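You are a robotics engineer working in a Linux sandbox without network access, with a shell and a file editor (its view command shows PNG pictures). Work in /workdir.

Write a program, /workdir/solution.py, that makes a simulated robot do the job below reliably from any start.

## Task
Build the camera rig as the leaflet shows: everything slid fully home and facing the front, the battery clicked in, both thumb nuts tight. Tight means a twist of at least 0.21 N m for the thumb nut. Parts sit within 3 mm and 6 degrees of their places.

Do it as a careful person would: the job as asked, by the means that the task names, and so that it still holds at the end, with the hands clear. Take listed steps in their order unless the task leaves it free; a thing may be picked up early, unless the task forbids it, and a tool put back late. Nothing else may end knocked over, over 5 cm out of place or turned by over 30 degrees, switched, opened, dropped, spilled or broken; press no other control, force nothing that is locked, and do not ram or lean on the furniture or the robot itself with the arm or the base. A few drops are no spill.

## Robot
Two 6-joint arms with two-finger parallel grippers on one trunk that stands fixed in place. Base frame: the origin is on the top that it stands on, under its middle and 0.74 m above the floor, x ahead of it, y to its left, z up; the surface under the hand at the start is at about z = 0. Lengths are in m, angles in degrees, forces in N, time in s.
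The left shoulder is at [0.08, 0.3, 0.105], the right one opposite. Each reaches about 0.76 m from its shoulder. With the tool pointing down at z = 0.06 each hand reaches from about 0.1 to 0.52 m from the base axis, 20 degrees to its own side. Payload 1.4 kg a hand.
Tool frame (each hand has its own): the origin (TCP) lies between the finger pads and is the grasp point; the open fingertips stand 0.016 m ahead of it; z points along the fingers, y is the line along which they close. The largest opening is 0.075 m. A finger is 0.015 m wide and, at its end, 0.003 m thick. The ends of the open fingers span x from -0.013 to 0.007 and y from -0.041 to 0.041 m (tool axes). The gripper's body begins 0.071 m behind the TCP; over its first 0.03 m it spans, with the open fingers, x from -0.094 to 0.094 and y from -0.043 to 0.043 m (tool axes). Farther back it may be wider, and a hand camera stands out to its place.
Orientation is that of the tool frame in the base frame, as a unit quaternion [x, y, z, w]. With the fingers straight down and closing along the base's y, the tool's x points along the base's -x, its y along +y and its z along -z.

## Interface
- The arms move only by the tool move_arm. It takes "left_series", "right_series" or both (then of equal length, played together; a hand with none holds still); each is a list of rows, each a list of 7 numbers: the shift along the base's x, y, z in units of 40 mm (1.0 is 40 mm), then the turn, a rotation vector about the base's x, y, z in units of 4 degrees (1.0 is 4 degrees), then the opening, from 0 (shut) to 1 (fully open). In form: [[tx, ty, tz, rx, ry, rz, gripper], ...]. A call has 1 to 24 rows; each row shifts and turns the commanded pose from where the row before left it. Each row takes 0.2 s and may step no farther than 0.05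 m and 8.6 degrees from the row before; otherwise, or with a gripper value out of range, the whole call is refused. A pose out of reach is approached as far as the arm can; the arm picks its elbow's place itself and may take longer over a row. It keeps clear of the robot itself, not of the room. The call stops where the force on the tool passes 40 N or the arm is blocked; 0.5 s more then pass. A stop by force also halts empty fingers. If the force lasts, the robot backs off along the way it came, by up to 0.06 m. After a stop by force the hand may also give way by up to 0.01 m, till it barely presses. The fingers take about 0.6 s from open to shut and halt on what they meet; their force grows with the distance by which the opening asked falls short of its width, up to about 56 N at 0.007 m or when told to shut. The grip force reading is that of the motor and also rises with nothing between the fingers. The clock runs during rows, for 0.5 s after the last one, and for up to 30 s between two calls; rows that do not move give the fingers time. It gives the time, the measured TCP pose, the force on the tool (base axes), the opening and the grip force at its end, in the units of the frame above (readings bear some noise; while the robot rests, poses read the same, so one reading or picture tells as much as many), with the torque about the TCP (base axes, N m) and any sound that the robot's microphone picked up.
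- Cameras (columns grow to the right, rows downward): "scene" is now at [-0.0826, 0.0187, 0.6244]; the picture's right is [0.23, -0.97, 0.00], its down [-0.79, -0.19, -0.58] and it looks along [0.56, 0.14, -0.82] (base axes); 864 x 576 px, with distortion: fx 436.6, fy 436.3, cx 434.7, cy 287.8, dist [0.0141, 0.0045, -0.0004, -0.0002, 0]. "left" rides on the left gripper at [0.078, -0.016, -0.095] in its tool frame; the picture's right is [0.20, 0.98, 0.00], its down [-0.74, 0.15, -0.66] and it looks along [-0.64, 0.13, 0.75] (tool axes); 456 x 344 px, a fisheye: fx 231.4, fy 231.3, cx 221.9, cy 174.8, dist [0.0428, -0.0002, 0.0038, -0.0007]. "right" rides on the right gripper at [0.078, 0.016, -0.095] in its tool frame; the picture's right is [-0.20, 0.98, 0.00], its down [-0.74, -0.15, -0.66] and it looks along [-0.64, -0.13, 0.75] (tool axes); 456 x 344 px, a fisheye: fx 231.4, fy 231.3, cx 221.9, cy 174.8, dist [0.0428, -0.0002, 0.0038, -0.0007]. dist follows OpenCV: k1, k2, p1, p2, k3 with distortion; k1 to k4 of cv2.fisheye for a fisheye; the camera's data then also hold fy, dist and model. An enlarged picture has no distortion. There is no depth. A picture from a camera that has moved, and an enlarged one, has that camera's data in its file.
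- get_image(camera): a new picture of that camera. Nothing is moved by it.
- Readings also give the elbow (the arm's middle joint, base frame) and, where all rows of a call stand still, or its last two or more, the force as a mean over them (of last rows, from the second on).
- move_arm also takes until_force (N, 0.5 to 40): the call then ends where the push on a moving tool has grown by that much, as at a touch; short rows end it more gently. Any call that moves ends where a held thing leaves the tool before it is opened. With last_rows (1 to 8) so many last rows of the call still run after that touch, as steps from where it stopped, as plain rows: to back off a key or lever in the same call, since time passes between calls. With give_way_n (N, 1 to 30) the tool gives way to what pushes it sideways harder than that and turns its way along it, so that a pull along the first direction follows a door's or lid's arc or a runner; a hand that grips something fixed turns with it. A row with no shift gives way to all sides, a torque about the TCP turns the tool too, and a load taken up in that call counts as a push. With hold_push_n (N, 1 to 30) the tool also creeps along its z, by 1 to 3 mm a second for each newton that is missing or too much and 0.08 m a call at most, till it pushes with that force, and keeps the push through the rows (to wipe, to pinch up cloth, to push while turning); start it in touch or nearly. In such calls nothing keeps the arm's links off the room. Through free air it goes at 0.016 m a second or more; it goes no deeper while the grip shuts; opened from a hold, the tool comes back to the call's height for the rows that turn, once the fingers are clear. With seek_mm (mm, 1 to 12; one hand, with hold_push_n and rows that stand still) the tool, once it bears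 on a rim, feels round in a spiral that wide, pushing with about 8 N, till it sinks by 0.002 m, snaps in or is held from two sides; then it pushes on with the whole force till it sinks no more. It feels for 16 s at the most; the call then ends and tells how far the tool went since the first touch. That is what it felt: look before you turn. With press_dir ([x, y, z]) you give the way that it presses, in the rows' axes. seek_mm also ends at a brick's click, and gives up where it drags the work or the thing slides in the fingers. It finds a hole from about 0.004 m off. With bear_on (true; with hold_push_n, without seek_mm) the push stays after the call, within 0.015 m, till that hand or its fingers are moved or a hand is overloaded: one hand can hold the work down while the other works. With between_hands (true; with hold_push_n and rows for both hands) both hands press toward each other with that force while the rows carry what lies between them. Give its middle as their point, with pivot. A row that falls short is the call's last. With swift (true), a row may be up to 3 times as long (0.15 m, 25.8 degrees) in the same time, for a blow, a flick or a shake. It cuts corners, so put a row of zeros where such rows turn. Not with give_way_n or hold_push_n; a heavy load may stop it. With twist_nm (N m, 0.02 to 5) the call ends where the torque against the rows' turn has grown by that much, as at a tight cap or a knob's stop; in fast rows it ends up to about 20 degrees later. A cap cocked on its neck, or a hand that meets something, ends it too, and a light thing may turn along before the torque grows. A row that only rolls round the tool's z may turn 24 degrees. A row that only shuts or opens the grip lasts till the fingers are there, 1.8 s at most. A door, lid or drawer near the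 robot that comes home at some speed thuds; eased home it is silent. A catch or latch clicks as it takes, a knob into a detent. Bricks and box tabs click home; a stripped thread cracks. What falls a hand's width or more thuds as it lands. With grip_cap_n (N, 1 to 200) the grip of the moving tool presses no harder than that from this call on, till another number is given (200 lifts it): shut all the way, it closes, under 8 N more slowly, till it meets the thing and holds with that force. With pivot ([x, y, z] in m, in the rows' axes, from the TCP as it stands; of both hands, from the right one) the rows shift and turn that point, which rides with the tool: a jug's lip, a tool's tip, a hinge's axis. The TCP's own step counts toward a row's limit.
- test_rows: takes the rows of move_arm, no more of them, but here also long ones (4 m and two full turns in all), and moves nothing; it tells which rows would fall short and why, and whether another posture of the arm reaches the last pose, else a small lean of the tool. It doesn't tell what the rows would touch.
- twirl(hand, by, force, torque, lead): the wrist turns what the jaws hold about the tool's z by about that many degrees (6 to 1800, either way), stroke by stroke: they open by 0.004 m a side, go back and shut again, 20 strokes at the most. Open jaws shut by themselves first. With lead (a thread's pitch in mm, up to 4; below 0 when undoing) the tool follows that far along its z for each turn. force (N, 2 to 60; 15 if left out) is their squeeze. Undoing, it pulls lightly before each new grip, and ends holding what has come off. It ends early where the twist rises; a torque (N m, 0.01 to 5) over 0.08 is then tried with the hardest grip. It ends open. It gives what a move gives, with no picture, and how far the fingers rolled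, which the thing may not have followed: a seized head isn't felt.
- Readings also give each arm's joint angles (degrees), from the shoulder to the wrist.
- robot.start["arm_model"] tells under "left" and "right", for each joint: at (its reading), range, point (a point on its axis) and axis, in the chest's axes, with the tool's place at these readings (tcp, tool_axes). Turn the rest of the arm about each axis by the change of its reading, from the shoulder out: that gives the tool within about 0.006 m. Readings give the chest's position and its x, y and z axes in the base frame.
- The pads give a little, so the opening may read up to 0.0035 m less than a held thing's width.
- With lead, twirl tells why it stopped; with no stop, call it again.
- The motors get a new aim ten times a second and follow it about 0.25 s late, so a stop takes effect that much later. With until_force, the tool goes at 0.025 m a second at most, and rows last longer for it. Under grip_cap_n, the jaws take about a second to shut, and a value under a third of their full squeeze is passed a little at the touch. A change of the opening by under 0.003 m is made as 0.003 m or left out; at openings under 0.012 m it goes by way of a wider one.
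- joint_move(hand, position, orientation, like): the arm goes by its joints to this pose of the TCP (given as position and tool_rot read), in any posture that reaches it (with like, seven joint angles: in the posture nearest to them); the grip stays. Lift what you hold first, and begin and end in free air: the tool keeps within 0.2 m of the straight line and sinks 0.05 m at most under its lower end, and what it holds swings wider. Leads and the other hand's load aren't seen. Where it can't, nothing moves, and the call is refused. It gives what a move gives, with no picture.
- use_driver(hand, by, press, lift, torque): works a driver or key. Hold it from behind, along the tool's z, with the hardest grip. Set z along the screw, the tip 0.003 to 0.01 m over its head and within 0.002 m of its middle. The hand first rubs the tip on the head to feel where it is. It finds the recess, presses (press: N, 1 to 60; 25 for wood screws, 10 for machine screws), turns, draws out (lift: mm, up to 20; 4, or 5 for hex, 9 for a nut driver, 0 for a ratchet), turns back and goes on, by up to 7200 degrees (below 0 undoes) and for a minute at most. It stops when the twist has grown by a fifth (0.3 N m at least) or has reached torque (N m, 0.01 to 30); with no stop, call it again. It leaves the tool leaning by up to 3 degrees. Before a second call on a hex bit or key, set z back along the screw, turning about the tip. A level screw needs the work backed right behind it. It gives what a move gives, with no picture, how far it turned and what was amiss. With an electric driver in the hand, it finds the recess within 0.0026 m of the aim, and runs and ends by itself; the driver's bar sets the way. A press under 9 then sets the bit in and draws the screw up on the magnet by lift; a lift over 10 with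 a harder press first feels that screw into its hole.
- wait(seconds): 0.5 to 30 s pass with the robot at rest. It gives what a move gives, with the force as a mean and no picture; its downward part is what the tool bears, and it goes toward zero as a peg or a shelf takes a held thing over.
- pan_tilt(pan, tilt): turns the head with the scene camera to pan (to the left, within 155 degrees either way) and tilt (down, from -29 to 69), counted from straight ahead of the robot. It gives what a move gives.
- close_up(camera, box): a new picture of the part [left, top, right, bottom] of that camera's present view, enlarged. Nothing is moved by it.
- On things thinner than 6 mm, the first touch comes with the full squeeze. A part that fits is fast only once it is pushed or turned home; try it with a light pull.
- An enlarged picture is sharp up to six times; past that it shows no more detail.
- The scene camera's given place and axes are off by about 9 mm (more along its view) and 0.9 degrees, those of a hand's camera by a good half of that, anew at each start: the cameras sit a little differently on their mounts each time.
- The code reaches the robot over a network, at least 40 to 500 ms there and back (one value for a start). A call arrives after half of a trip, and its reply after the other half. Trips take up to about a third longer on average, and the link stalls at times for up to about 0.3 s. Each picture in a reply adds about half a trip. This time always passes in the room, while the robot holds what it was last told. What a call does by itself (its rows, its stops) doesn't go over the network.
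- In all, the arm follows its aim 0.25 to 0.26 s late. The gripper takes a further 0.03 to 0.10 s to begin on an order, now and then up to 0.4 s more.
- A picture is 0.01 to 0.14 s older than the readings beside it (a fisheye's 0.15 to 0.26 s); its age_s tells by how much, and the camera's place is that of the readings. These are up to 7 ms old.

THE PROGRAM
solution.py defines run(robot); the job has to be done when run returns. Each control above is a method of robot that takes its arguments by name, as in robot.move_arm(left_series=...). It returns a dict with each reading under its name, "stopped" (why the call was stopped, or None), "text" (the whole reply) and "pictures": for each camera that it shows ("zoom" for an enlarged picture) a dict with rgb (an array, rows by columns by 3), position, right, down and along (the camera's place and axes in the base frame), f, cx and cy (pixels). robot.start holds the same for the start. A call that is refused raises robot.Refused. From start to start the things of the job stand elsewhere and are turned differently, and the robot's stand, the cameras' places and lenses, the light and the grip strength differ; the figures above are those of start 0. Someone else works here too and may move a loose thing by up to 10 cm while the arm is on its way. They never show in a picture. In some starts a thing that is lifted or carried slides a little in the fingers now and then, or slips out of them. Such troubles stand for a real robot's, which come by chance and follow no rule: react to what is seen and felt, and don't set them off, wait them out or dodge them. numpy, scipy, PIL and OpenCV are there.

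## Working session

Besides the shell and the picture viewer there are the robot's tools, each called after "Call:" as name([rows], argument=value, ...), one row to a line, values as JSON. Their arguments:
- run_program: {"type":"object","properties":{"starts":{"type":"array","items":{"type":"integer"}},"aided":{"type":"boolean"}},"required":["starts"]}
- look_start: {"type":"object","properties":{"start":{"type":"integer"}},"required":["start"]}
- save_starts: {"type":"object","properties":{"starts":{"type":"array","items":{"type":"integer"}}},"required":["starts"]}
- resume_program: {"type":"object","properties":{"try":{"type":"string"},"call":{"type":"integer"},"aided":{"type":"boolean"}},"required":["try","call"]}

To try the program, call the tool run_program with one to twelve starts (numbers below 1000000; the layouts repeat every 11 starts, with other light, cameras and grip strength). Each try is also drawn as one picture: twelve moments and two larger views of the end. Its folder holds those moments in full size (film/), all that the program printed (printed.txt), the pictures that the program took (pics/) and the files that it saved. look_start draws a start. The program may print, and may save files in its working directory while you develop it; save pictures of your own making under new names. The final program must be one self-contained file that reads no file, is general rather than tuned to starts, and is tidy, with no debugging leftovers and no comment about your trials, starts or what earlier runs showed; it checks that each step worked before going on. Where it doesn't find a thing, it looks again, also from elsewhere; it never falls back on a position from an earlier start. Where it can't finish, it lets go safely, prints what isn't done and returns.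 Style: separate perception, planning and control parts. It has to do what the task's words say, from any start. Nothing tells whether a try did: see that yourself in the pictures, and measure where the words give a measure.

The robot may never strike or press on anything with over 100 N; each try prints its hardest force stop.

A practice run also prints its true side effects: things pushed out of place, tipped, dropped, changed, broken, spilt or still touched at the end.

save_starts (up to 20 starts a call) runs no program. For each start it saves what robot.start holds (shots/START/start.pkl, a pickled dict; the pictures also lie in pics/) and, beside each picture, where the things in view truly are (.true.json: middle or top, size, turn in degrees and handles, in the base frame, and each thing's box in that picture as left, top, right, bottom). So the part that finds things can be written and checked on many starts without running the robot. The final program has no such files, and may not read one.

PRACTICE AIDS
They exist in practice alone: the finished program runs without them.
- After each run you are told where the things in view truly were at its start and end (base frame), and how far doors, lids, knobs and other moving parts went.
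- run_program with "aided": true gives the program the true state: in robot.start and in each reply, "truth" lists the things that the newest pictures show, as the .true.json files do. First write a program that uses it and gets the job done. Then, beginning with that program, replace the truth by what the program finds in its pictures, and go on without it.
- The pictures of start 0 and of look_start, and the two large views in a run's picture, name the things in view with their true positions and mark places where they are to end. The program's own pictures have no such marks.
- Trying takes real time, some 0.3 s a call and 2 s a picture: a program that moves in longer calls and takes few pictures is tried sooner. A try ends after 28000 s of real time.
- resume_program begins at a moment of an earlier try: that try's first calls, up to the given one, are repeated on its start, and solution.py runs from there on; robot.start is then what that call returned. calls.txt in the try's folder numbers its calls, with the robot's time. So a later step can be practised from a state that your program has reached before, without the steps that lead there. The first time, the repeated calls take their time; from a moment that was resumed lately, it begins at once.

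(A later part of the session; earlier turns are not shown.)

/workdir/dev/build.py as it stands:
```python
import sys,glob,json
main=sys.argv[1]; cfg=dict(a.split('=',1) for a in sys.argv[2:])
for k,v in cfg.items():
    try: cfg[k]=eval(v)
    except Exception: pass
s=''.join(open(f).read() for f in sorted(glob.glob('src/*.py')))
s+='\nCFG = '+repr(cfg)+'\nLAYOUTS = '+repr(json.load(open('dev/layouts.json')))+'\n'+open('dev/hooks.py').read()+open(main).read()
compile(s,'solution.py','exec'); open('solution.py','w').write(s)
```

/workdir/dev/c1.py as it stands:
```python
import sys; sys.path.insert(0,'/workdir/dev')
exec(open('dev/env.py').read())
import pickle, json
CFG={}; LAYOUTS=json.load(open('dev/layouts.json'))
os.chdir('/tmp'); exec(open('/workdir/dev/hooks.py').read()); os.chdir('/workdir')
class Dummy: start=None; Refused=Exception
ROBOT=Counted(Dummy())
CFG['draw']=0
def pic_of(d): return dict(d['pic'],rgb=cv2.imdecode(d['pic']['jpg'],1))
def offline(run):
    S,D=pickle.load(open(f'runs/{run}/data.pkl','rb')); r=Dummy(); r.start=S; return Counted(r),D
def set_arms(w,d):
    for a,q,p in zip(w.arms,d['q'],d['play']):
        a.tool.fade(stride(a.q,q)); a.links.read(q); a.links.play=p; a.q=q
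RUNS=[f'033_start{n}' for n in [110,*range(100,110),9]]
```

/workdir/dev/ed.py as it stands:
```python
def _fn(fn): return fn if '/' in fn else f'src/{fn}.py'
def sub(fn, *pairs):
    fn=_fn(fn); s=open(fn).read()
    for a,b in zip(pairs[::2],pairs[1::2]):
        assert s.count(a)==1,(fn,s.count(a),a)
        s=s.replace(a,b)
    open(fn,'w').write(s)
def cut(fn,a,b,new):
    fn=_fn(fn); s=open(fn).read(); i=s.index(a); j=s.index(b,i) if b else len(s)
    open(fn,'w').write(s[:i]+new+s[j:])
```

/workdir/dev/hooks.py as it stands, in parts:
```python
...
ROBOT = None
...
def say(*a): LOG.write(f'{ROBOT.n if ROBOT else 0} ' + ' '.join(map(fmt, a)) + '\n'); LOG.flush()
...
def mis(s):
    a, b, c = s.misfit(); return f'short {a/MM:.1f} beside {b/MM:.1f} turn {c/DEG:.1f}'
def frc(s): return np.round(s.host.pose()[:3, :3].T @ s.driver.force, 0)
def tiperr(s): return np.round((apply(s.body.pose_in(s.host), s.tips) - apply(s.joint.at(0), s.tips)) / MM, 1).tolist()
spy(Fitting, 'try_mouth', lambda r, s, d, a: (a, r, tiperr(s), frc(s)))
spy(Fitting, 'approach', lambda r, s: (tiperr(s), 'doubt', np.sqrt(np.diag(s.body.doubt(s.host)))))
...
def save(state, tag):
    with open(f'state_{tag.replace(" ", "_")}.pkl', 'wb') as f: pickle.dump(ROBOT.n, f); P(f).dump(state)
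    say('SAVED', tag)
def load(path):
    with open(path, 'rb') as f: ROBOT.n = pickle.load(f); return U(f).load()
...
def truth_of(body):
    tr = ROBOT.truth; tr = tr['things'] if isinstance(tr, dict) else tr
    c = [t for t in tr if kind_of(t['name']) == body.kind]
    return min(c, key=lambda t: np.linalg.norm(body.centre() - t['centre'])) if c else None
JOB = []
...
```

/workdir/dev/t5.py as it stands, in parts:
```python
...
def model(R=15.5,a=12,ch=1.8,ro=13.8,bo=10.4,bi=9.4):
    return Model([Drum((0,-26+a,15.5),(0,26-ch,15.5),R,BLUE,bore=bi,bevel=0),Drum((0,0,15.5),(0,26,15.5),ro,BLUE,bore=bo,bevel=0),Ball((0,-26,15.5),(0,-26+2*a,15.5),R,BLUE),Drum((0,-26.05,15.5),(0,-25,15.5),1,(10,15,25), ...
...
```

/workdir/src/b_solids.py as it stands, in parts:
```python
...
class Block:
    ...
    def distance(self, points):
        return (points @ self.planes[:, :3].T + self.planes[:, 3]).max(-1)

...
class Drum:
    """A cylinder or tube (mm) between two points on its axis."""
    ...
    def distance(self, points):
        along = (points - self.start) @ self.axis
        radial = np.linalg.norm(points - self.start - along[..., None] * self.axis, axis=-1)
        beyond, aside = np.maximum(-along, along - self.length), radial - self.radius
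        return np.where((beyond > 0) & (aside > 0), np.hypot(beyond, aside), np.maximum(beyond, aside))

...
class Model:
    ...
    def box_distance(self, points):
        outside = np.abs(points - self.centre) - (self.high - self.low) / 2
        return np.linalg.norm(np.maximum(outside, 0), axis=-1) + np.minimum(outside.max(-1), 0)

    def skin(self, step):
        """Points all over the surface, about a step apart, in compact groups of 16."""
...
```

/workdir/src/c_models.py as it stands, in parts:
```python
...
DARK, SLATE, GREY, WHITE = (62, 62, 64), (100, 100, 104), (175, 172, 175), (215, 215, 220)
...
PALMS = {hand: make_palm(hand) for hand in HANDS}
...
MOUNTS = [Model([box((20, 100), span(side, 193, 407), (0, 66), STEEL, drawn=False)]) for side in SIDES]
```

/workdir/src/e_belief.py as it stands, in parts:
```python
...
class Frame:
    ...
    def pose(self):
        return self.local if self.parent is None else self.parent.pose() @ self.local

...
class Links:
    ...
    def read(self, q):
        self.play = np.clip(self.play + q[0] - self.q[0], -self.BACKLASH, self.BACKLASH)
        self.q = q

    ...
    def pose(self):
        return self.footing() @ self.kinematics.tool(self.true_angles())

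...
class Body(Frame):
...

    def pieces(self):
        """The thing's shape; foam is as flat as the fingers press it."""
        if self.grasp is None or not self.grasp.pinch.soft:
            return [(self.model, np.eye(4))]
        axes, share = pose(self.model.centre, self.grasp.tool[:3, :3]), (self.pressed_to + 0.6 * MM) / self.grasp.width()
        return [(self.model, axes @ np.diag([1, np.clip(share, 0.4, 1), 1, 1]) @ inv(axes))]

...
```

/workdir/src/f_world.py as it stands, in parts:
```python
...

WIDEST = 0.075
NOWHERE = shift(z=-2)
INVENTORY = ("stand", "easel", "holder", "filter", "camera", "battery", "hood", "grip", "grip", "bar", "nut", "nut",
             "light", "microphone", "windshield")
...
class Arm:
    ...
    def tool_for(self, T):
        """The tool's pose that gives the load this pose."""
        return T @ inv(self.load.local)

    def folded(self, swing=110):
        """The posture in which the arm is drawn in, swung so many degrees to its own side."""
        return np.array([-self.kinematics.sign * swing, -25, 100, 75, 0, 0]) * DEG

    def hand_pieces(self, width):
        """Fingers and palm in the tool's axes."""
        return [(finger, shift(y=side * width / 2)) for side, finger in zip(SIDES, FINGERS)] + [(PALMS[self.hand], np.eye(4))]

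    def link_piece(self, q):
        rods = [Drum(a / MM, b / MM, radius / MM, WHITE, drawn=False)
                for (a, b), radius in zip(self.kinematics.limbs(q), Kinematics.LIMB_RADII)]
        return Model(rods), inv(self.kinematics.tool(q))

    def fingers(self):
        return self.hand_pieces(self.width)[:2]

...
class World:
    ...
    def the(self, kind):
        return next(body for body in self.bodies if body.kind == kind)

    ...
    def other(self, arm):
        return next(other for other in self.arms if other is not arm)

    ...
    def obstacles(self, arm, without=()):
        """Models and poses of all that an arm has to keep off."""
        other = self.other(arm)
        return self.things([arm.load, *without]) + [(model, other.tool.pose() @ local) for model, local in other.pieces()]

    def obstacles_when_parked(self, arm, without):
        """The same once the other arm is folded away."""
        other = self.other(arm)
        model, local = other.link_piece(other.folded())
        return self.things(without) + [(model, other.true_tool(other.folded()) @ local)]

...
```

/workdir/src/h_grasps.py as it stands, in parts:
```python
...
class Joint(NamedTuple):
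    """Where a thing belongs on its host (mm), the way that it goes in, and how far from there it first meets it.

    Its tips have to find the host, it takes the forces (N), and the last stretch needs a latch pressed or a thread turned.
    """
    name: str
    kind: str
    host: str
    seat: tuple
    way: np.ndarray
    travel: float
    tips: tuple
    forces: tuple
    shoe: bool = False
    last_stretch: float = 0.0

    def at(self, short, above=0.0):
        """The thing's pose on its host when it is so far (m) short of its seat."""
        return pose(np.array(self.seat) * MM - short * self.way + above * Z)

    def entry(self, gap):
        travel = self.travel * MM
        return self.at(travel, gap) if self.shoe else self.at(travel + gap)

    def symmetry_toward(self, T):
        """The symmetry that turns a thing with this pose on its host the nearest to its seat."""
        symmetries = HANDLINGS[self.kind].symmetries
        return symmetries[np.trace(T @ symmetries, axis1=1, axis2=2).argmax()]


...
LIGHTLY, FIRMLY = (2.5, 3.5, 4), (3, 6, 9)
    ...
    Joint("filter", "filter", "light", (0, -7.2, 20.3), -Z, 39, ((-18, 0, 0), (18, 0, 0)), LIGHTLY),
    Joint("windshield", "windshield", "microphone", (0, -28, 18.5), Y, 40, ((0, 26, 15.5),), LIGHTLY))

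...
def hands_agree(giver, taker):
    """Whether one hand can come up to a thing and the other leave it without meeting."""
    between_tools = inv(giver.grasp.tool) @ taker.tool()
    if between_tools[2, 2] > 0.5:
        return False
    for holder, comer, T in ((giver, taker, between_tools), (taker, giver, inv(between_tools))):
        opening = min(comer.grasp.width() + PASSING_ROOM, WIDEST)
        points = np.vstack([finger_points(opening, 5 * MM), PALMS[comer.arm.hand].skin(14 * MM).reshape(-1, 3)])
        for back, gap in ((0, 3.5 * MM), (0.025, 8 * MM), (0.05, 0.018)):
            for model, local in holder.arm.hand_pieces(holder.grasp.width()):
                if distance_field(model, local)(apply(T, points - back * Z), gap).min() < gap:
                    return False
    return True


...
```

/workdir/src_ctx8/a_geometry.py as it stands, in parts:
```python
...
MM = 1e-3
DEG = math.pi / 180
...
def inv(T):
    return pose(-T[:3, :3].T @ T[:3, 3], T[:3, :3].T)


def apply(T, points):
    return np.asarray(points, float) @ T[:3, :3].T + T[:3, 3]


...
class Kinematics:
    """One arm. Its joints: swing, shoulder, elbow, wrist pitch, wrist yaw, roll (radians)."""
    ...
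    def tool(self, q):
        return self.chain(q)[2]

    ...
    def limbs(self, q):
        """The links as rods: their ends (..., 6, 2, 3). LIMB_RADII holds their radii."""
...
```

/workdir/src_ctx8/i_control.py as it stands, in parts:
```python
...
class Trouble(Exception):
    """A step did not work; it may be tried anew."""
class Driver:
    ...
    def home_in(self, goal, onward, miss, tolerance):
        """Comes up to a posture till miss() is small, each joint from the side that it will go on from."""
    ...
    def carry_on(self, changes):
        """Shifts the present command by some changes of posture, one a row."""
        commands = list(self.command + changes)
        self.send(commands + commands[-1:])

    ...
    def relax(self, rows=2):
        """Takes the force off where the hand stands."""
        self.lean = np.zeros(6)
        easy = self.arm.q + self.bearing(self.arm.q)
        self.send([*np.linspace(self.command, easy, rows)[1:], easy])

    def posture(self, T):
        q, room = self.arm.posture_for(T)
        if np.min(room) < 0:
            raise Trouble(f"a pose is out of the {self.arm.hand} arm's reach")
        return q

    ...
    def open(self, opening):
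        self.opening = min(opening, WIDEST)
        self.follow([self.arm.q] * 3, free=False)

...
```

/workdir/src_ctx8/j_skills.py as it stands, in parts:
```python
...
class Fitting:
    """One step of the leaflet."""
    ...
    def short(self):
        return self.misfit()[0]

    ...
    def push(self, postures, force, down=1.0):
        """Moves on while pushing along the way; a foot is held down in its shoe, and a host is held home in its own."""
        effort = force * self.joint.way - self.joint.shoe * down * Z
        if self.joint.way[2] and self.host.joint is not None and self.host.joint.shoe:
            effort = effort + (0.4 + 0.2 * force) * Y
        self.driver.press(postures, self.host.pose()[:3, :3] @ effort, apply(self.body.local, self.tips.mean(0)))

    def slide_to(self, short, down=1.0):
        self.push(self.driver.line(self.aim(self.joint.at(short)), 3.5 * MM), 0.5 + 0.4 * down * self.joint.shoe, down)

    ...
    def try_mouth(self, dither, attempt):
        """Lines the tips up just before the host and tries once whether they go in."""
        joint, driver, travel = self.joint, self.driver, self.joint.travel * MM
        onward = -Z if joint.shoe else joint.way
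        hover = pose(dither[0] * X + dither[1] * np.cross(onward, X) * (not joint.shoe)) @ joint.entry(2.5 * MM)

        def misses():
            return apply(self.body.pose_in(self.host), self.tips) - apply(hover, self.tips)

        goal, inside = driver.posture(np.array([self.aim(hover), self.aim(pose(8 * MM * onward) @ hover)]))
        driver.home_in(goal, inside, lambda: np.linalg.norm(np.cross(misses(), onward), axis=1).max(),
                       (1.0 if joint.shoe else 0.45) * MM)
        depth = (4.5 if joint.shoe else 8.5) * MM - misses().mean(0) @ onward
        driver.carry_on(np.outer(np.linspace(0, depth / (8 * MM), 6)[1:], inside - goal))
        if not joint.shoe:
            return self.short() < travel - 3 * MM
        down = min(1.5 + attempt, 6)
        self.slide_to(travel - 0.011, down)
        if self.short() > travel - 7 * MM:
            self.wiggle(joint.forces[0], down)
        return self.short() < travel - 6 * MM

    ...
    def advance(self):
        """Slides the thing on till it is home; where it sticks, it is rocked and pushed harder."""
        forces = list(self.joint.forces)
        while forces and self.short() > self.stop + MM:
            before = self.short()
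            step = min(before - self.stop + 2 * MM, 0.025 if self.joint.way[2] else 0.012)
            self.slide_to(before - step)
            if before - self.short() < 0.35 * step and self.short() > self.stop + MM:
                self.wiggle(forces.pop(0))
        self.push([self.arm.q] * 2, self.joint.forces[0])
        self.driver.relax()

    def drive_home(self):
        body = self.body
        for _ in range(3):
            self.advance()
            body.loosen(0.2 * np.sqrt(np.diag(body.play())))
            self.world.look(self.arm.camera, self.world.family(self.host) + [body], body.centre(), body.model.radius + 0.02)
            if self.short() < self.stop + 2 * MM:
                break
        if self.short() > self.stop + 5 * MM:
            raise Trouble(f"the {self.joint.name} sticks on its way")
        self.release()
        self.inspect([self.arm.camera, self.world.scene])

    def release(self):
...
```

View /workdir/out/a.png

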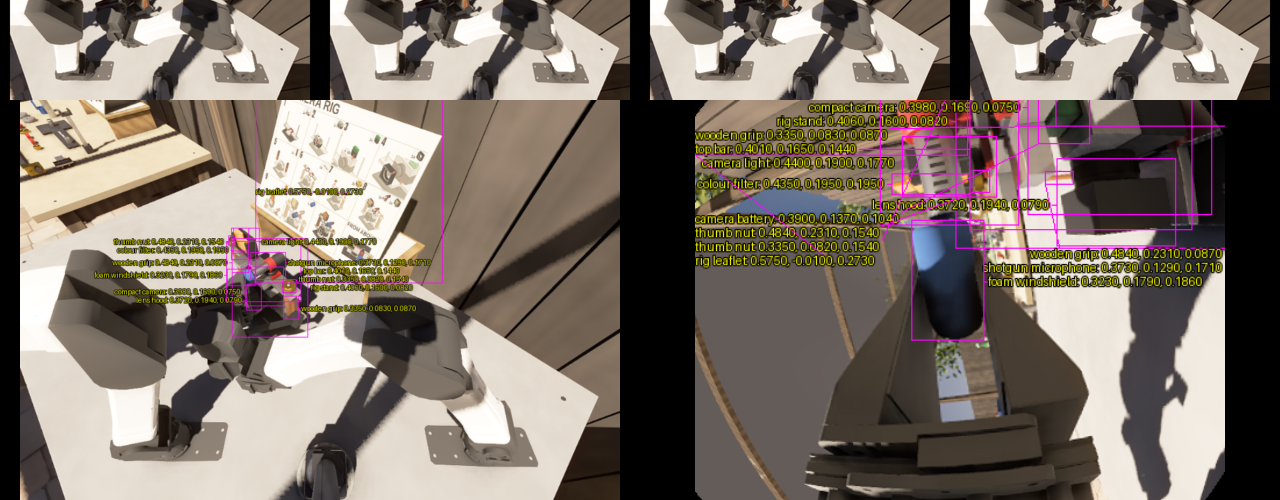

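```bash
cd /workdir && grep -h "text:" runs/*/log.txt | grep -o "row [0-9]*: [a-z ']*" | sed 's/row [0-9]*: //' | sort | uniq -c; cat > dev/t7.py <<'E'
exec(open('dev/c1.py').read())
job=load('/workdir/runs/046_start105/state_filter.pkl'); w=job.world
L,R=w.arms
q=np.array([81,36,95,-41,-64,-88])*DEG
print(L.q/DEG)
for sw in (95,110,125,140):
    ql=L.folded(sw); model,local=L.link_piece(ql); T=L.kinematics.tool(ql)@local
    lim=R.kinematics.limbs(q); tool=R.kinematics.tool(q)
    out=[]
    for d in model.drums:
        f=lambda p: d.distance(apply(inv(T),p))
        limb=[(f(np.linspace(a,b,10))-r).min() for (a,b),r in zip(lim,Kinematics.LIMB_RADII)]
        hand=f(apply(tool,PALMS['right'].skin(.01).reshape(-1,3))).min()
        out.append(np.round(np.array(limb+[hand])*1e3))
    print(sw); print(np.array(out))
print(lim, tool)
print([m.box_distance(apply(tool,PALMS['right'].skin(.01).reshape(-1,3))).min() for m in MOUNTS], [[(m.box_distance(np.linspace(a,b,10))-r).min().round(3) for (a,b),r in zip(lim,Kinematics.LIMB_RADII)] for m in MOUNTS])
E
python3 dev/t7.py; sed -n 92,209p src/a_geometry.py
```

```text
      1 joint 
      2 the arm can't take that pose from this posture
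      2 the arm would meet the other arm
      5 the arm would meet the robot's body
[ -8.26   1.67  76.5   65.42 -20.8   33.1 ]
95
[[490. 403. 388. 165. 151. 114. 116.]
 [449. 251. 210.  88.  14.  18.  38.]
 [445. 237. 186. 106.  38.  42. 100.]
 [498. 286. 233. 158.  81.  85. 141.]
 [717. 509. 459. 358. 268. 272. 286.]
 [748. 543. 492. 386. 295. 299. 298.]]
110
[[490. 402. 388. 166. 152. 115. 119.]
 [454. 255. 213.  86.   5.   9.  36.]
 [451. 242. 190. 105.  30.  34.  99.]
 [498. 280. 228. 158.  75.  79. 139.]
 [710. 504. 454. 359. 273. 277. 299.]
 [737. 536. 487. 389. 303. 307. 317.]]
125
[[490. 401. 387. 165. 152. 115. 118.]
 [464. 266. 223.  90.   4.   8.  38.]
 [463. 256. 204. 112.  30.  34.  94.]
 [503. 282. 230. 160.  75.  79. 134.]
 [696. 491. 442. 356. 274. 278. 309.]
 [717. 520. 473. 381. 304. 308. 332.]]
140
[[489. 398. 385. 163. 151. 115. 117.]
 [474. 282. 239.  97.  11.  15.  40.]
 [480. 275. 225. 125.  36.  40.  86.]
 [514. 294. 242. 168.  79.  83. 128.]
 [677. 470. 422. 347. 270. 274. 309.]
 [689. 496. 450. 367. 297. 301. 328.]]
[[[ 0.06 -0.3   0.  ]
  [ 0.06 -0.28  0.1 ]]

 [[ 0.06 -0.28  0.1 ]
  [ 0.09 -0.13  0.32]]

 [[ 0.09 -0.13  0.32]
  [ 0.09 -0.09  0.36]]

 [[ 0.09 -0.09  0.36]
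  [ 0.12  0.09  0.2 ]]

 [[ 0.12  0.09  0.2 ]
  [ 0.13  0.17  0.26]]

 [[ 0.13  0.17  0.26]
  [ 0.13  0.17  0.2 ]]] [[ 0.29 -0.01  0.96  0.31]
 [-0.96  0.03  0.29  0.17]
 [-0.03 -1.    0.    0.2 ]
 [ 0.    0.    0.    1.  ]]
[np.float64(0.2878878601921446), np.float64(0.11145415671761817)] [[np.float64(-0.081), np.float64(-0.006), np.float64(0.211), np.float64(0.253), np.float64(0.279), np.float64(0.351)], [np.float64(0.425), np.float64(0.362), np.float64(0.357), np.float64(0.13), np.float64(0.13), np.float64(0.108)]]
    """Standard deviations of a twist; either part is one number or three."""
    return np.concatenate([np.ones(3) * shift_mm * MM, np.ones(3) * turn_deg * DEG])


class Kinematics:
    """One arm. Its joints: swing, shoulder, elbow, wrist pitch, wrist yaw, roll (radians)."""

    UPPER = 0.264
    FORE = (0.245, 0.060)
    WRIST = 0.074
    TOOL = np.array([0.044, 0.0, 0.1663])
    SHOULDER_OUT = 0.02
    SHOULDER_HEIGHT = 0.105
    STIFFNESS = np.array([80.0, 80, 80, 5, 5, 5])
    LIMB_RADII = np.array([0.05, 0.045, 0.05, 0.04, 0.04, 0.036])

    def __init__(self, hand, model):
        self.sign = -1.0 if hand == "left" else 1.0
        self.base = np.array([model["point"][0][0], model["point"][0][1], 0.0])
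        ends = [self.from_reading(end) for end in np.array(model["range"], float).T]
        self.low, self.high = np.minimum(*ends), np.maximum(*ends)

    def from_reading(self, angles):
        a = np.asarray(angles, float)
        return DEG * np.array([self.sign * a[0], a[1], a[3], a[4], self.sign * (90 - a[5]), self.sign * a[6]])

    def measure(self, angles, T):
        """Joint angles that suit both their own readings and that of the tool."""
        q, weights = self.from_reading(angles), 1 / spread_of(0.08, 0.07)
        own, slopes = self.tool(q), self.jacobian(q) * weights[:, None]
        miss = np.concatenate([T[:3, 3] - own[:3, 3], rotvec(T[:3, :3] @ own[:3, :3].T)]) * weights
        return q + np.linalg.solve(slopes.T @ slopes + np.eye(6) / (0.04 * DEG) ** 2, slopes.T @ miss)

    def chain(self, q):
        """Joint points (..., 6, 3), joint axes (..., 6, 3) and tool pose (..., 4, 4)."""
        q = np.asarray(q, float)
        c, s = np.cos(q[..., 0]), np.sin(q[..., 0])
        out = np.stack([c, s, 0 * c], -1)
        side = np.stack([-s, c, 0 * c], -1)
        up = np.zeros_like(out) + Z

        def pitched(angle):
            return np.sin(angle)[..., None] * out + np.cos(angle)[..., None] * up

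        def mix(angle, a, b):
            return np.cos(angle)[..., None] * a + np.sin(angle)[..., None] * b

        fore = q[..., 1] + q[..., 2]
        hand = fore + q[..., 3]
        base = np.zeros_like(out) + self.base
        shoulder = base + self.SHOULDER_OUT * out + self.SHOULDER_HEIGHT * up
        elbow = shoulder + self.UPPER * pitched(q[..., 1])
        wrist = elbow + self.FORE[0] * pitched(fore) + self.FORE[1] * pitched(fore - math.pi / 2)
        ahead, over = pitched(hand), pitched(hand - math.pi / 2)
        centre = wrist + self.WRIST * ahead
        z = mix(q[..., 4], ahead, side)
        across = mix(q[..., 4], side, -ahead)
        x, y = mix(q[..., 5], -over, across), mix(q[..., 5], across, over)
        T = np.zeros(q.shape[:-1] + (4, 4))
        T[..., :3, 0], T[..., :3, 1], T[..., :3, 2] = x, y, z
        T[..., :3, 3] = centre + self.TOOL[0] * x + self.TOOL[2] * z
        T[..., 3, 3] = 1
        return (np.stack([base, shoulder, elbow, wrist, centre, centre], -2),
                np.stack([up, side, side, side, over, z], -2), T)

    def tool(self, q):
        return self.chain(q)[2]

    def outreach(self, q):
        """How far out from the swing's axis the wrist is; close to it, a pose does not tell the swing."""
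        points, axes, _ = self.chain(q)
        return (np.cross(axes[..., 1, :], Z) * (points[..., 4, :] - self.base)).sum(-1)

    def limbs(self, q):
        """The links as rods: their ends (..., 6, 2, 3). LIMB_RADII holds their radii."""
        points, axes, _ = self.chain(q)
        base, shoulder, elbow, wrist, centre = np.moveaxis(points[..., :5, :], -2, 0)
        length, rise = self.FORE
        across = (rise * (wrist - elbow) + length * np.cross(wrist - elbow, axes[..., 2, :])) / (length ** 2 + rise ** 2)
        crank, housing = elbow + rise * across, centre + 0.06 * axes[..., 4, :]
        ends = (base, shoulder), (shoulder, elbow), (elbow, crank), (crank, wrist), (wrist, housing), (housing, centre)
        return np.stack([np.stack(pair, -2) for pair in ends], -3)

    def jacobian(self, q):
        """Shift of the TCP and turn of the tool, in base axes, per radian of each joint."""
        points, axes, T = self.chain(q)
        return np.vstack([np.cross(axes, T[:3, 3] - points).T, axes.T])

    def solve(self, T):
        """Joint angles for tool poses (..., 4, 4), and how far (radians) they stay inside their ranges."""
        x, z = T[..., :3, 0], T[..., :3, 2]
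        centre = T[..., :3, 3] - self.TOOL[0] * x - self.TOOL[2] * z - self.base
        swing = np.arctan2(centre[..., 1], centre[..., 0])
        out = np.stack([np.cos(swing), np.sin(swing), 0 * swing], -1)
        side = np.stack([-np.sin(swing), np.cos(swing), 0 * swing], -1)
        yaw = np.arcsin(np.clip((z * side).sum(-1), -1, 1))
        hand = (np.arctan2((z * out).sum(-1), z[..., 2]) + math.pi / 4) % (2 * math.pi) - math.pi / 4
        ahead = np.sin(hand)[..., None] * out + np.cos(hand)[..., None] * Z
        over = np.cross(ahead, side)
        roll = np.arctan2((x * np.cross(over, z)).sum(-1), -(x * over).sum(-1))
        wrist = centre - self.WRIST * ahead
        r, h = (wrist * out).sum(-1) - self.SHOULDER_OUT, wrist[..., 2] - self.SHOULDER_HEIGHT
        fore, crank = math.hypot(*self.FORE), math.atan2(self.FORE[1], self.FORE[0])
        cosine = (r * r + h * h - self.UPPER ** 2 - fore ** 2) / (2 * self.UPPER * fore)
        bend = np.arccos(np.clip(cosine, -1, 1))
        shoulder = np.arctan2(r, h) - np.arctan2(fore * np.sin(bend), self.UPPER + fore * np.cos(bend))
        elbow = bend + crank
        q = np.stack([swing, shoulder, elbow, wrap(hand - shoulder - elbow), yaw, roll], -1)
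        room = np.minimum(q - self.low, self.high - q).min(-1)
        return q, np.minimum(room, np.where(cosine < 1, bend / 2.5, 1 - cosine))

    def nearest(self, T, q):
        """Joint angles near q, within their ranges, that reach a pose's place and come closest to its turn."""
        def miss(angles):
            return pose_twist(inv(T) @ self.tool(angles)) * [1, 1, 1, 0.04, 0.04, 0.04]

        low, high = self.low + 2 * DEG, self.high - 2 * DEG
        return optimize.least_squares(miss, np.clip(q, low, high), bounds=(low, high), xtol=1e-4).x
```

```bash
cd /workdir && awk '$1>=944 && $1<=986' runs/046_start105/log.txt | grep -vE "see . (stand|bar|micro)" | sed -E 's/ +/ /g' | cut -c1-120; echo; awk '$1>=1098' runs/046_start107/log.txt | grep -vE "see . (stand|bar|micro)" | sed -E 's/ +/ /g' | cut -c1-120 | tail -32
```

```text
944 reach [0.6 0.6 0.1 -0.0 0.1 0.1]
945 seize 25.0/31.4 4.6
947 see l windshield 0.77 95mm [-0.5 13.8 5.5 -8.0 0.1 1.2] WIDE
947 check_load [10.3 -0.1 -12.5 -0.4 8.0 -0.9]
950 see l windshield 0.76 94mm [1.3 -2.6 0.9 -1.8 -0.1 0.5] WIDE
950 check_load [9.4 -0.2 -9.7 -0.7 6.4 -1.5]
951 see l windshield 0.52 87mm [-0.6 1.0 -0.8 -0.2 0.0 0.2] 
952 see l windshield 0.74 90mm [0.2 -0.5 0.3 -0.2 -0.0 -0.5] 
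955 see l windshield 0.79 93mm [0.1 0.4 0.1 0.2 -0.0 -0.2] 
956 approach [[0.9, -45.6, -2.7]] doubt [1.0 1.9 0.6 0.5 1.2 0.5]
957 home_in 0.44
958 try_mouth 0 True [[-0.0, -33.4, 0.4]] [-1. -3. -1.]
959 slide_to short 29.2 beside 1.3 turn 1.5 [ 0. -6. -2.]
960 wiggle (2.5,) short 11.8 beside 3.9 turn 2.8 [-3. -3. -4.]
961 slide_to short 3.6 beside 1.2 turn 1.4 [-2. -4. -3.]
962 slide_to short 1.4 beside 1.2 turn 0.9 [ 1. -3. -2.]
963 slide_to short 0.1 beside 1.5 turn 0.7 [-2. -4. -4.]
965 advance short -9.4 beside 1.6 turn 1.6
966 see l windshield 1.01 141mm [1.2 -8.8 2.5 -1.1 0.0 2.0] WIDE
969 see l windshield 1.10 196mm [1.5 -4.2 -0.7 -0.4 0.0 1.0] 
970 inspect short 3.2 beside 3.8 turn 2.8
973 see l windshield 1.02 133mm [-1.8 2.4 -4.8 0.5 -0.0 -0.7] WIDE
975 see l windshield 0.89 191mm [-0.3 0.9 0.5 0.5 0.0 0.4] 
977 reach [1.2 0.4 -0.2 -0.2 0.4 -0.2]
978 regrasp short 0.7 beside 2.8 turn 2.7
980 advance short -0.4 beside 2.2 turn 2.9
981 see l windshield 0.82 165mm [0.3 0.7 1.5 -2.1 -0.0 -0.2] 
984 see l windshield 0.94 188mm [-0.0 -0.9 -1.7 3.1 0.0 0.8] 
985 see s windshield 0.86 200mm [0.3 -0.8 -0.1 -0.7 -0.0 -0.5] 
985 inspect short 0.0 beside 0.9 turn 1.3

1140 home_in 0.38
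1141 try_mouth 0 False [[1.9, -37.6, -0.5]] [-2. -3. -1.]
1142 see r windshield 0.77 88mm [0.1 0.4 -0.2 0.2 0.0 0.3] 
1143 see s windshield 1.13 70mm [-0.1 -1.0 -0.3 -0.3 -0.0 -0.6] 
1148 home_in 0.54
1149 try_mouth 1 False [[4.3, -38.3, 0.8]] [-1. -4. -0.]
1151 see r windshield 0.84 81mm [0.4 0.2 -0.2 -0.0 -0.0 0.0] 
1151 check_load [-2.0 -0.8 -4.7 1.1 -1.5 0.8]
1152 see r windshield 0.88 81mm [0.3 0.2 -0.2 0.0 -0.0 0.1] 
1153 see s windshield 1.05 80mm [-0.7 -2.1 -0.4 0.2 -0.0 0.8] 
1160 home_in 0.53
1161 try_mouth 2 True [[3.1, -36.9, -1.0]] [ 0. -3. 0.]
1162 slide_to short 32.9 beside 5.6 turn 2.1 [-1. -6. -1.]
1163 wiggle (2.5,) short 19.9 beside 6.9 turn 2.9 [ 1. 0. -1.]
1164 slide_to short 5.5 beside 2.0 turn 1.1 [-1. -2. -1.]
1165 slide_to short -4.5 beside 2.4 turn 1.0 [-1. -3. -0.]
1167 advance short -5.3 beside 2.9 turn 1.2
1168 see r windshield 0.91 94mm [0.5 -3.7 0.7 -0.5 0.0 -0.6] WIDE
1171 see r windshield 1.02 126mm [1.1 -8.2 -1.6 1.5 0.0 -1.2] 
1172 see s windshield 1.21 92mm [-0.2 -0.3 -0.1 -0.2 0.0 0.1] 
1172 inspect short 6.7 beside 1.2 turn 1.0
1175 see r windshield 1.07 195mm [-1.9 -1.9 0.3 0.3 -0.0 -0.3] 
1177 see r windshield 1.10 198mm [-0.9 -0.3 -0.2 -0.0 -0.0 -0.4] 
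1179 reach [-1.3 0.5 0.4 -0.3 -0.4 -0.0]
1180 regrasp short 7.3 beside 1.6 turn 1.7
1181 slide_to short -0.1 beside 0.4 turn 0.5 [-3. -5. 0.]
1183 advance short -0.1 beside 0.9 turn 0.4
1184 see r windshield 0.96 194mm [0.3 -0.7 0.0 0.1 -0.0 1.4] 
1187 see r windshield 1.04 198mm [-1.3 -0.9 -1.5 1.0 -0.0 -0.2] 
1188 see s windshield 0.80 203mm [0.4 1.7 0.2 0.0 -0.1 -0.6] 
1188 inspect short 0.7 beside 1.1 turn 1.0
1191 FINISHED ['camera', 'battery', 'hood', 'left grip', 'right grip', 'top bar', 'left nut', 'right nut', 'light', 'mic
```

```bash
cd /workdir && grep -n "link_piece" src/*.py | cut -c1-160 && python3 - <<'E'
exec(open('dev/ed.py').read())
sub('f_world','''    def link_piece(self, q):
        rods = [Drum(a / MM, b / MM, radius / MM, WHITE, drawn=False)''','''    def link_piece(self, q, berth=0.0):
        rods = [Drum(a / MM, b / MM, (radius + berth) / MM, WHITE, drawn=False)''',
'''    def pieces(self):
        return self.hand_pieces(self.width) + [self.link_piece(self.q)]''','''    def pieces(self, berth=0.0):
        return self.hand_pieces(self.width) + [self.link_piece(self.q, berth)]''',
'for model, local in other.pieces()]','for model, local in other.pieces(BERTH)]',
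'other.link_piece(other.folded())','other.link_piece(other.folded(), BERTH + 0.01)',
'WIDEST = 0.075\n','WIDEST = 0.075\nBERTH = 0.02\n')
E
cat > dev/m12.py <<'E'
exec(open('/workdir/dev/m10.py').read())
_tm = Fitting.try_mouth
def tm(s, d, a):
    r = _tm(s, d, a)
    if s.body.kind == 'windshield':
        save(JOB[0], 'mouth')
        def tell(t):
            ROBOT.get_image(camera='scene'); say(t, mis(s), frc(s), s.arm.width * 1e3, [(truth_of(b)['centre'], truth_of(b)['tilt']) for b in (s.body, s.host, s.world.the('stand'))])
        tell('at')
        for f in (2, 3, 4, 5, 6, 7, 8):
            s.push([s.arm.q] * 3, f); tell(f)
            if s.short() < 0.01: break
        s.driver.relax(); tell('relaxed')
        raise Stop
    return r
Fitting.try_mouth = tm
E
python3 dev/build.py dev/m12.py state=046_start105/state_filter.pkl setbacks=3
```

```text
src/f_world.py:88:    def link_piece(self, q):
src/f_world.py:97:        return self.hand_pieces(self.width) + [self.link_piece(self.q)]
src/f_world.py:206:        model, local = other.link_piece(other.folded())
src/h_grasps.py:430:            model, local = other.arm.link_piece(other_q[0])
```

Call:
resume_program(try="046_start105", call=835, aided=true)

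```text
start 105: the program ran to its end; ended at 1933 s after 63 calls; force stops 0; side effects: vr muff is still touched; picture: runs/051_start105/film.png
truly, at the start (base frame, m): rig stand middle [0.407, 0.159, 0.082], turned -135.0 degrees; compact camera middle [0.553, 0.317, 0.035], turned -166.0 degrees; lens hood middle [0.528, 0.456, 0.025], turned 108.0 degrees; wooden grip middle [0.693, 0.392, 0.048], turned 50.0 degrees; wooden grip middle [0.16, -0.058, 0.048], turned 81.0 degrees; top bar middle [0.268, 0.426, 0.009], turned -127.0 degrees; camera light middle [0.09, -0.102, 0.03], turned -56.0 degrees; colour filter middle [0.243, 0.019, 0.034], turned -123.0 degrees; shotgun microphone middle [0.264, -0.097, 0.024], turned -170.0 degrees; foam windshield middle [0.105, 0.153, 0.015], turned -17.0 degrees; camera battery middle [0.422, 0.411, 0.008], turned 123.0 degrees; thumb nut middle [0.343, 0.273, 0.008], turned -114.0 degrees; thumb nut middle [0.245, 0.145, 0.008], turned -112.0 degrees; filter holder middle [0.243, 0.019, 0.011], turned -123.0 degrees; rig leaflet middle [0.575, -0.01, 0.273], turned -135.0 degrees
truly, at the end (base frame, m): rig stand middle [0.406, 0.16, 0.082], turned -135.0 degrees; compact camera middle [0.398, 0.169, 0.075], turned -135.0 degrees; lens hood middle [0.372, 0.194, 0.079], turned -135.0 degrees; wooden grip middle [0.484, 0.231, 0.087], turned -23.0 degrees; wooden grip middle [0.335, 0.083, 0.087], turned 93.0 degrees; top bar middle [0.401, 0.165, 0.144], turned -135.0 degrees; camera light middle [0.44, 0.19, 0.177], turned -134.0 degrees; colour filter middle [0.435, 0.195, 0.195], turned -134.0 degrees; shotgun microphone middle [0.372, 0.129, 0.171], turned -131.0 degrees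; foam windshield middle [0.347, 0.15, 0.183], turned -135.0 degrees; camera battery middle [0.39, 0.137, 0.104], turned 45.0 degrees; thumb nut middle [0.484, 0.231, 0.154], turned -94.0 degrees; thumb nut middle [0.335, 0.082, 0.154], turned 128.0 degrees; filter holder middle [0.244, 0.018, 0.011], turned -123.0 degrees; rig leaflet middle [0.575, -0.01, 0.273], turned -135.0 degrees
```

```bash
cd /workdir && grep -vE "  see.*([^DE]|D )$|  reach|trials|home_in|overlook" runs/051*/log.txt | sed -E 's/ +/ /g' | cut -c1-200
```

```text
835 ===== windshield cpu 0 10:05:12
835 plan_leg windshield l(0, -2, 15.5)10deg cost 5.5 put [ 0.12 -0.1 ]
844 seize 25.0/31 4.4
846 check_load [1.5 0.1 1.2 0.2 -0.0 -0.4]
850 check_load [1.4 0.2 1.5 0.5 -0.1 -0.5]
858 plan_leg windshield l(0, -2, 15.5)45deg cost 2.6 seat
869 seize 24.6/31 5.9
871 check_load [0.5 0.1 0.5 0.0 0.2 0.2]
874 check_load [0.6 0.1 0.2 0.0 0.1 0.1]
880 see s stand 0.91 73mm [0.0 -1.1 0.0 0.0 0.0 -0.2] WIDE
880 approach [[1.5, -44.0, -3.1]] doubt [0.6 0.7 0.5 0.5 0.9 0.4]
885 try_mouth 0 False [[-2.5, -38.2, 0.2]] [ 2. -3. 2.]
885 SAVED mouth
886 at short 38.2 beside 2.5 turn 0.8 [ 2. -3. 2.] 29.6 [([0.328, 0.177, 0.182], 46), ([0.374, 0.129, 0.171], 2), ([0.406, 0.16, 0.082], 0)]
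888 2 short 32.9 beside 2.1 turn 0.4 [-0. -2. -2.] 30.4 [([0.331, 0.172, 0.183], 45), ([0.373, 0.129, 0.171], 2), ([0.406, 0.16, 0.082], 0)]
890 3 short 27.2 beside 3.0 turn 1.6 [-2. -2. -4.] 30.4 [([0.333, 0.167, 0.183], 45), ([0.373, 0.128, 0.171], 2), ([0.406, 0.16, 0.082], 0)]
892 4 short 19.2 beside 6.4 turn 3.4 [-1. -4. -4.] 30.4 [([0.337, 0.16, 0.184], 44), ([0.372, 0.128, 0.171], 2), ([0.406, 0.16, 0.082], 0)]
894 5 short 12.1 beside 7.5 turn 4.5 [-2. -3. -3.] 30.4 [([0.342, 0.155, 0.184], 44), ([0.372, 0.128, 0.171], 2), ([0.406, 0.16, 0.082], 0)]
896 6 short 4.1 beside 7.7 turn 5.7 [-3. -4. -4.] 30.4 [([0.347, 0.15, 0.184], 43), ([0.372, 0.128, 0.171], 2), ([0.406, 0.16, 0.082], 0)]
898 relaxed short 6.2 beside 6.1 turn 5.2 [1. 3. 2.] 30.4 [([0.347, 0.15, 0.183], 43), ([0.372, 0.129, 0.171], 2), ([0.406, 0.16, 0.082], 0)]
898 FINISHED ['camera', 'battery', 'hood', 'left grip', 'right grip', 'top bar', 'left nut', 'right nut', 'light', 'microphone', 'filter'] cpu 12 10:07:30
```

```bash
cd /workdir && python3 - <<'E'
exec(open('dev/ed.py').read())
sub('h_grasps','''    Its tips have to find the host, it takes the forces (N), and the last stretch needs a latch pressed or a thread turned.
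''','''    Its tips have to find the host, it takes the forces (N), and the last stretch needs a latch pressed or a thread turned.
    A snug fit drags (N) all the way.
''','''    last_stretch: float = 0.0
''','''    last_stretch: float = 0.0
    drag: float = 0.0
''','((0, 26, 15.5),), LIGHTLY))','((0, 26, 15.5),), (3.5, 4.5, 5), drag=2.5))')
sub('j_skills','3.5 * MM), 0.5 + 0.4 * down * self.joint.shoe, down)','3.5 * MM),\n                  0.5 + self.joint.drag + 0.4 * down * self.joint.shoe, down)',
'''        """Lines the tips up just before the host and tries once whether they go in."""
        joint, driver, travel = self.joint, self.driver, self.joint.travel * MM
''','''        """Lines the tips up just before the host and tries once whether they go in; foam then spreads the fingers."""
        joint, driver, travel, width = self.joint, self.driver, self.joint.travel * MM, self.arm.width
''','''            return self.short() < travel - 3 * MM
''','''            return self.short() < travel - 3 * MM or self.arm.width > width + 3 * MM
''','''0.025 if self.joint.way[2] else 0.012)''','''0.025 if self.joint.way[2] else 0.006 if self.joint.drag else 0.012)''',
'''    def drive_home(self):
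''','''    def square_up(self):
        """Turns a host with play in its shoe back to the front, by the thing that sits snugly on it."""
        def miss():
            offset = apply(inv(seat) @ self.body.pose(), centre) - centre
            return np.linalg.norm(np.cross(offset, self.joint.way))

        host, centre = self.host, self.body.model.centre
        seat = host.parent.pose() @ host.joint.at(0) @ self.joint.at(min(self.short(), 0.0))
        goal, onward = self.driver.posture(self.arm.tool_for(np.array([seat, seat @ pose(MM * self.joint.way)])))
        self.driver.home_in(goal, onward, miss, 0.7 * MM)
        self.driver.carry_on(np.outer([1, 2, 3], onward - goal))
        self.driver.relax()

    def drive_home(self):
''','''            raise Trouble(f"the {self.joint.name} sticks on its way")
''','''            raise Trouble(f"the {self.joint.name} sticks on its way")
        if self.joint.drag:
            self.square_up()
''')
sub('dev/hooks.py',"(a, r, tiperr(s), frc(s)))","(a, r, tiperr(s), frc(s), f'w {s.arm.width/MM:.1f}'))")
E
sed -i "s/^spy(Fitting, 'advance'.*/&\nspy(Fitting, 'square_up', lambda r, s: (mis(s), frc(s)))/" dev/hooks.py
python3 dev/build.py dev/m10.py state=046_start105/state_filter.pkl setbacks=3
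```

```text
(no output)
```

Call:
resume_program(try="046_start105", call=835, aided=true)

```text
start 105: the program ran to its end; ended at 2049 s after 116 calls; force stops 0; side effects: none; picture: runs/052_start105/film.png
truly, at the start (base frame, m): rig stand middle [0.407, 0.159, 0.082], turned -135.0 degrees; compact camera middle [0.553, 0.317, 0.035], turned -166.0 degrees; lens hood middle [0.528, 0.456, 0.025], turned 108.0 degrees; wooden grip middle [0.693, 0.392, 0.048], turned 50.0 degrees; wooden grip middle [0.16, -0.058, 0.048], turned 81.0 degrees; top bar middle [0.268, 0.426, 0.009], turned -127.0 degrees; camera light middle [0.09, -0.102, 0.03], turned -56.0 degrees; colour filter middle [0.243, 0.019, 0.034], turned -123.0 degrees; shotgun microphone middle [0.264, -0.097, 0.024], turned -170.0 degrees; foam windshield middle [0.105, 0.153, 0.015], turned -17.0 degrees; camera battery middle [0.422, 0.411, 0.008], turned 123.0 degrees; thumb nut middle [0.343, 0.273, 0.008], turned -114.0 degrees; thumb nut middle [0.245, 0.145, 0.008], turned -112.0 degrees; filter holder middle [0.243, 0.019, 0.011], turned -123.0 degrees; rig leaflet middle [0.575, -0.01, 0.273], turned -135.0 degrees
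truly, at the end (base frame, m): rig stand middle [0.406, 0.16, 0.082], turned -135.0 degrees; compact camera middle [0.398, 0.169, 0.075], turned -135.0 degrees; lens hood middle [0.372, 0.194, 0.079], turned -135.0 degrees; wooden grip middle [0.484, 0.231, 0.087], turned -23.0 degrees; wooden grip middle [0.335, 0.082, 0.087], turned 93.0 degrees; top bar middle [0.401, 0.164, 0.144], turned -135.0 degrees; camera light middle [0.44, 0.189, 0.177], turned -134.0 degrees; colour filter middle [0.435, 0.195, 0.195], turned -134.0 degrees; shotgun microphone middle [0.372, 0.129, 0.171], turned -135.0 degrees; foam windshield middle [0.353, 0.148, 0.18], turned -135.0 degrees; camera battery middle [0.39, 0.137, 0.104], turned 45.0 degrees; thumb nut middle [0.484, 0.231, 0.154], turned -94.0 degrees; thumb nut middle [0.335, 0.082, 0.154], turned 128.0 degrees
The rig is built.
```

```bash
cd /workdir && grep -vE "  see.*([^DE]|D )$|  reach|trials|overlook|SAVED" runs/052*/log.txt | sed -E 's/ +/ /g' | cut -c1-200;  python3 dev/build.py dev/m10.py state=046_start104/state_filter.pkl setbacks=3
```

```text
835 ===== windshield cpu 1 10:11:14
835 plan_leg windshield l(0, -2, 15.5)10deg cost 5.5 put [ 0.12 -0.1 ]
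844 seize 23.0/31 7.5
846 check_load [-0.3 0.2 2.4 0.2 0.2 -0.5]
850 check_load [-0.5 0.3 2.6 0.4 0.0 -0.6]
858 plan_leg windshield l(0, -2, 15.5)45deg cost 2.6 seat
868 seize 23.0/31 7.7
870 check_load [-2.0 0.1 0.3 -0.0 0.0 0.2]
873 check_load [-2.1 0.1 0.2 -0.0 0.0 0.2]
879 see s stand 0.89 76mm [-0.3 -1.5 -0.0 -0.0 0.0 0.1] WIDE
879 approach [[0.5, -44.8, -3.2]] doubt [0.6 0.7 0.5 0.5 0.8 0.4]
887 home_in 1.02
888 try_mouth 0 False [[-2.3, -40.6, -1.4]] [ 0. -7. -1.] w 23.0
889 see l microphone 1.18 100mm [-0.5 1.8 0.5 0.2 0.8 0.9] WIDE
898 home_in 0.67
899 try_mouth 1 True [[-2.1, -39.8, -0.1]] [ 1. -6. -1.] w 30.0
900 slide_to short 25.4 beside 3.3 turn 1.6 [-1. -2. -0.]
901 slide_to short 9.0 beside 3.6 turn 2.0 [-1. -4. -4.]
902 slide_to short 1.2 beside 3.1 turn 1.0 [ 0. -8. -2.]
903 slide_to short 0.4 beside 1.8 turn 0.5 [ 2. -13. 0.]
905 advance short 2.1 beside 0.6 turn 0.1
907 slide_to short 1.2 beside 0.6 turn 0.3 [ 2. -13. 0.]
908 slide_to short 1.2 beside 0.5 turn 0.3 [ 2. -12. 0.]
909 wiggle (3.5,) short 1.0 beside 1.9 turn 0.6 [ -1. -10. -3.]
911 advance short 2.3 beside 1.7 turn 0.0
913 slide_to short 1.7 beside 1.5 turn 0.4 [ 4. -8. 4.]
914 wiggle (3.5,) short 1.1 beside 2.3 turn 0.4 [-2. -9. -2.]
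915 slide_to short 0.8 beside 1.6 turn 0.0 [ 2. -12. -0.]
917 advance short 2.5 beside 1.1 turn 0.5
921 home_in 0.84
923 square_up short 2.9 beside 1.3 turn 0.7 [ 1. -5. 3.]
927 inspect short 2.1 beside 1.6 turn 1.6
936 regrasp short 2.5 beside 2.3 turn 1.4
937 slide_to short -2.8 beside 0.4 turn 0.5 [-1. -7. -2.]
939 advance short -3.1 beside 0.6 turn 0.3
942 home_in 0.35
944 square_up short -1.8 beside 1.3 turn 1.0 [-1. -2. 0.]
948 inspect short 0.3 beside 1.0 turn 0.5
951 FINISHED ['camera', 'battery', 'hood', 'left grip', 'right grip', 'top bar', 'left nut', 'right nut', 'light', 'microphone', 'filter', 'windshield'] cpu 19 10:17:37
```

Call:
resume_program(try="046_start104", call=832, aided=true)

```text
start 104: the program ran to its end; ended at 1951 s after 202 calls; force stops 0; side effects: none; picture: runs/053_start104/film.png
truly, at the start (base frame, m): rig stand middle [0.427, 0.301, 0.082], turned -89.0 degrees; compact camera middle [0.453, 0.545, 0.035], turned -3.0 degrees; lens hood middle [0.278, 0.607, 0.025], turned -20.0 degrees; wooden grip middle [0.416, 0.763, 0.048], turned 52.0 degrees; wooden grip middle [0.181, 0.18, 0.048], turned 27.0 degrees; top bar middle [0.202, 0.373, 0.009], turned -82.0 degrees; camera light middle [0.465, 0.039, 0.03], turned 14.0 degrees; colour filter middle [0.382, 0.075, 0.034], turned -85.0 degrees; shotgun microphone middle [0.317, 0.048, 0.024], turned 13.0 degrees; foam windshield middle [0.483, -0.107, 0.015], turned 158.0 degrees; camera battery middle [0.356, 0.533, 0.008], turned 6.0 degrees; thumb nut middle [0.411, 0.463, 0.008], turned -126.0 degrees; thumb nut middle [0.292, 0.268, 0.008], turned 46.0 degrees; filter holder middle [0.382, 0.075, 0.011], turned -85.0 degrees
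truly, at the end (base frame, m): rig stand middle [0.428, 0.301, 0.082], turned -88.0 degrees; compact camera middle [0.416, 0.301, 0.075], turned -88.0 degrees; lens hood middle [0.38, 0.3, 0.079], turned -88.0 degrees; wooden grip middle [0.437, 0.196, 0.087], turned -72.0 degrees; wooden grip middle [0.431, 0.406, 0.087], turned 18.0 degrees; top bar middle [0.422, 0.301, 0.144], turned -88.0 degrees; camera light middle [0.431, 0.347, 0.177], turned -89.0 degrees; colour filter middle [0.424, 0.348, 0.195], turned -89.0 degrees; shotgun microphone middle [0.427, 0.257, 0.171], turned -93.0 degrees; foam windshield middle [0.383, 0.258, 0.18], turned -88.0 degrees; camera battery middle [0.434, 0.273, 0.104], turned 92.0 degrees; thumb nut middle [0.43, 0.406, 0.154], turned -23.0 degrees; thumb nut middle [0.436, 0.196, 0.154], turned -88.0 degrees; filter holder middle [0.38, 0.077, 0.011], turned -85.0 degrees; rig leaflet middle [0.664, 0.3, 0.273], turned -90.0 degrees
Setback: the windshield does not go in.
Setback: the windshield sticks on its way.
Setback: the windshield does not sit as it should.
Setback: the windshield does not sit as it should.
```

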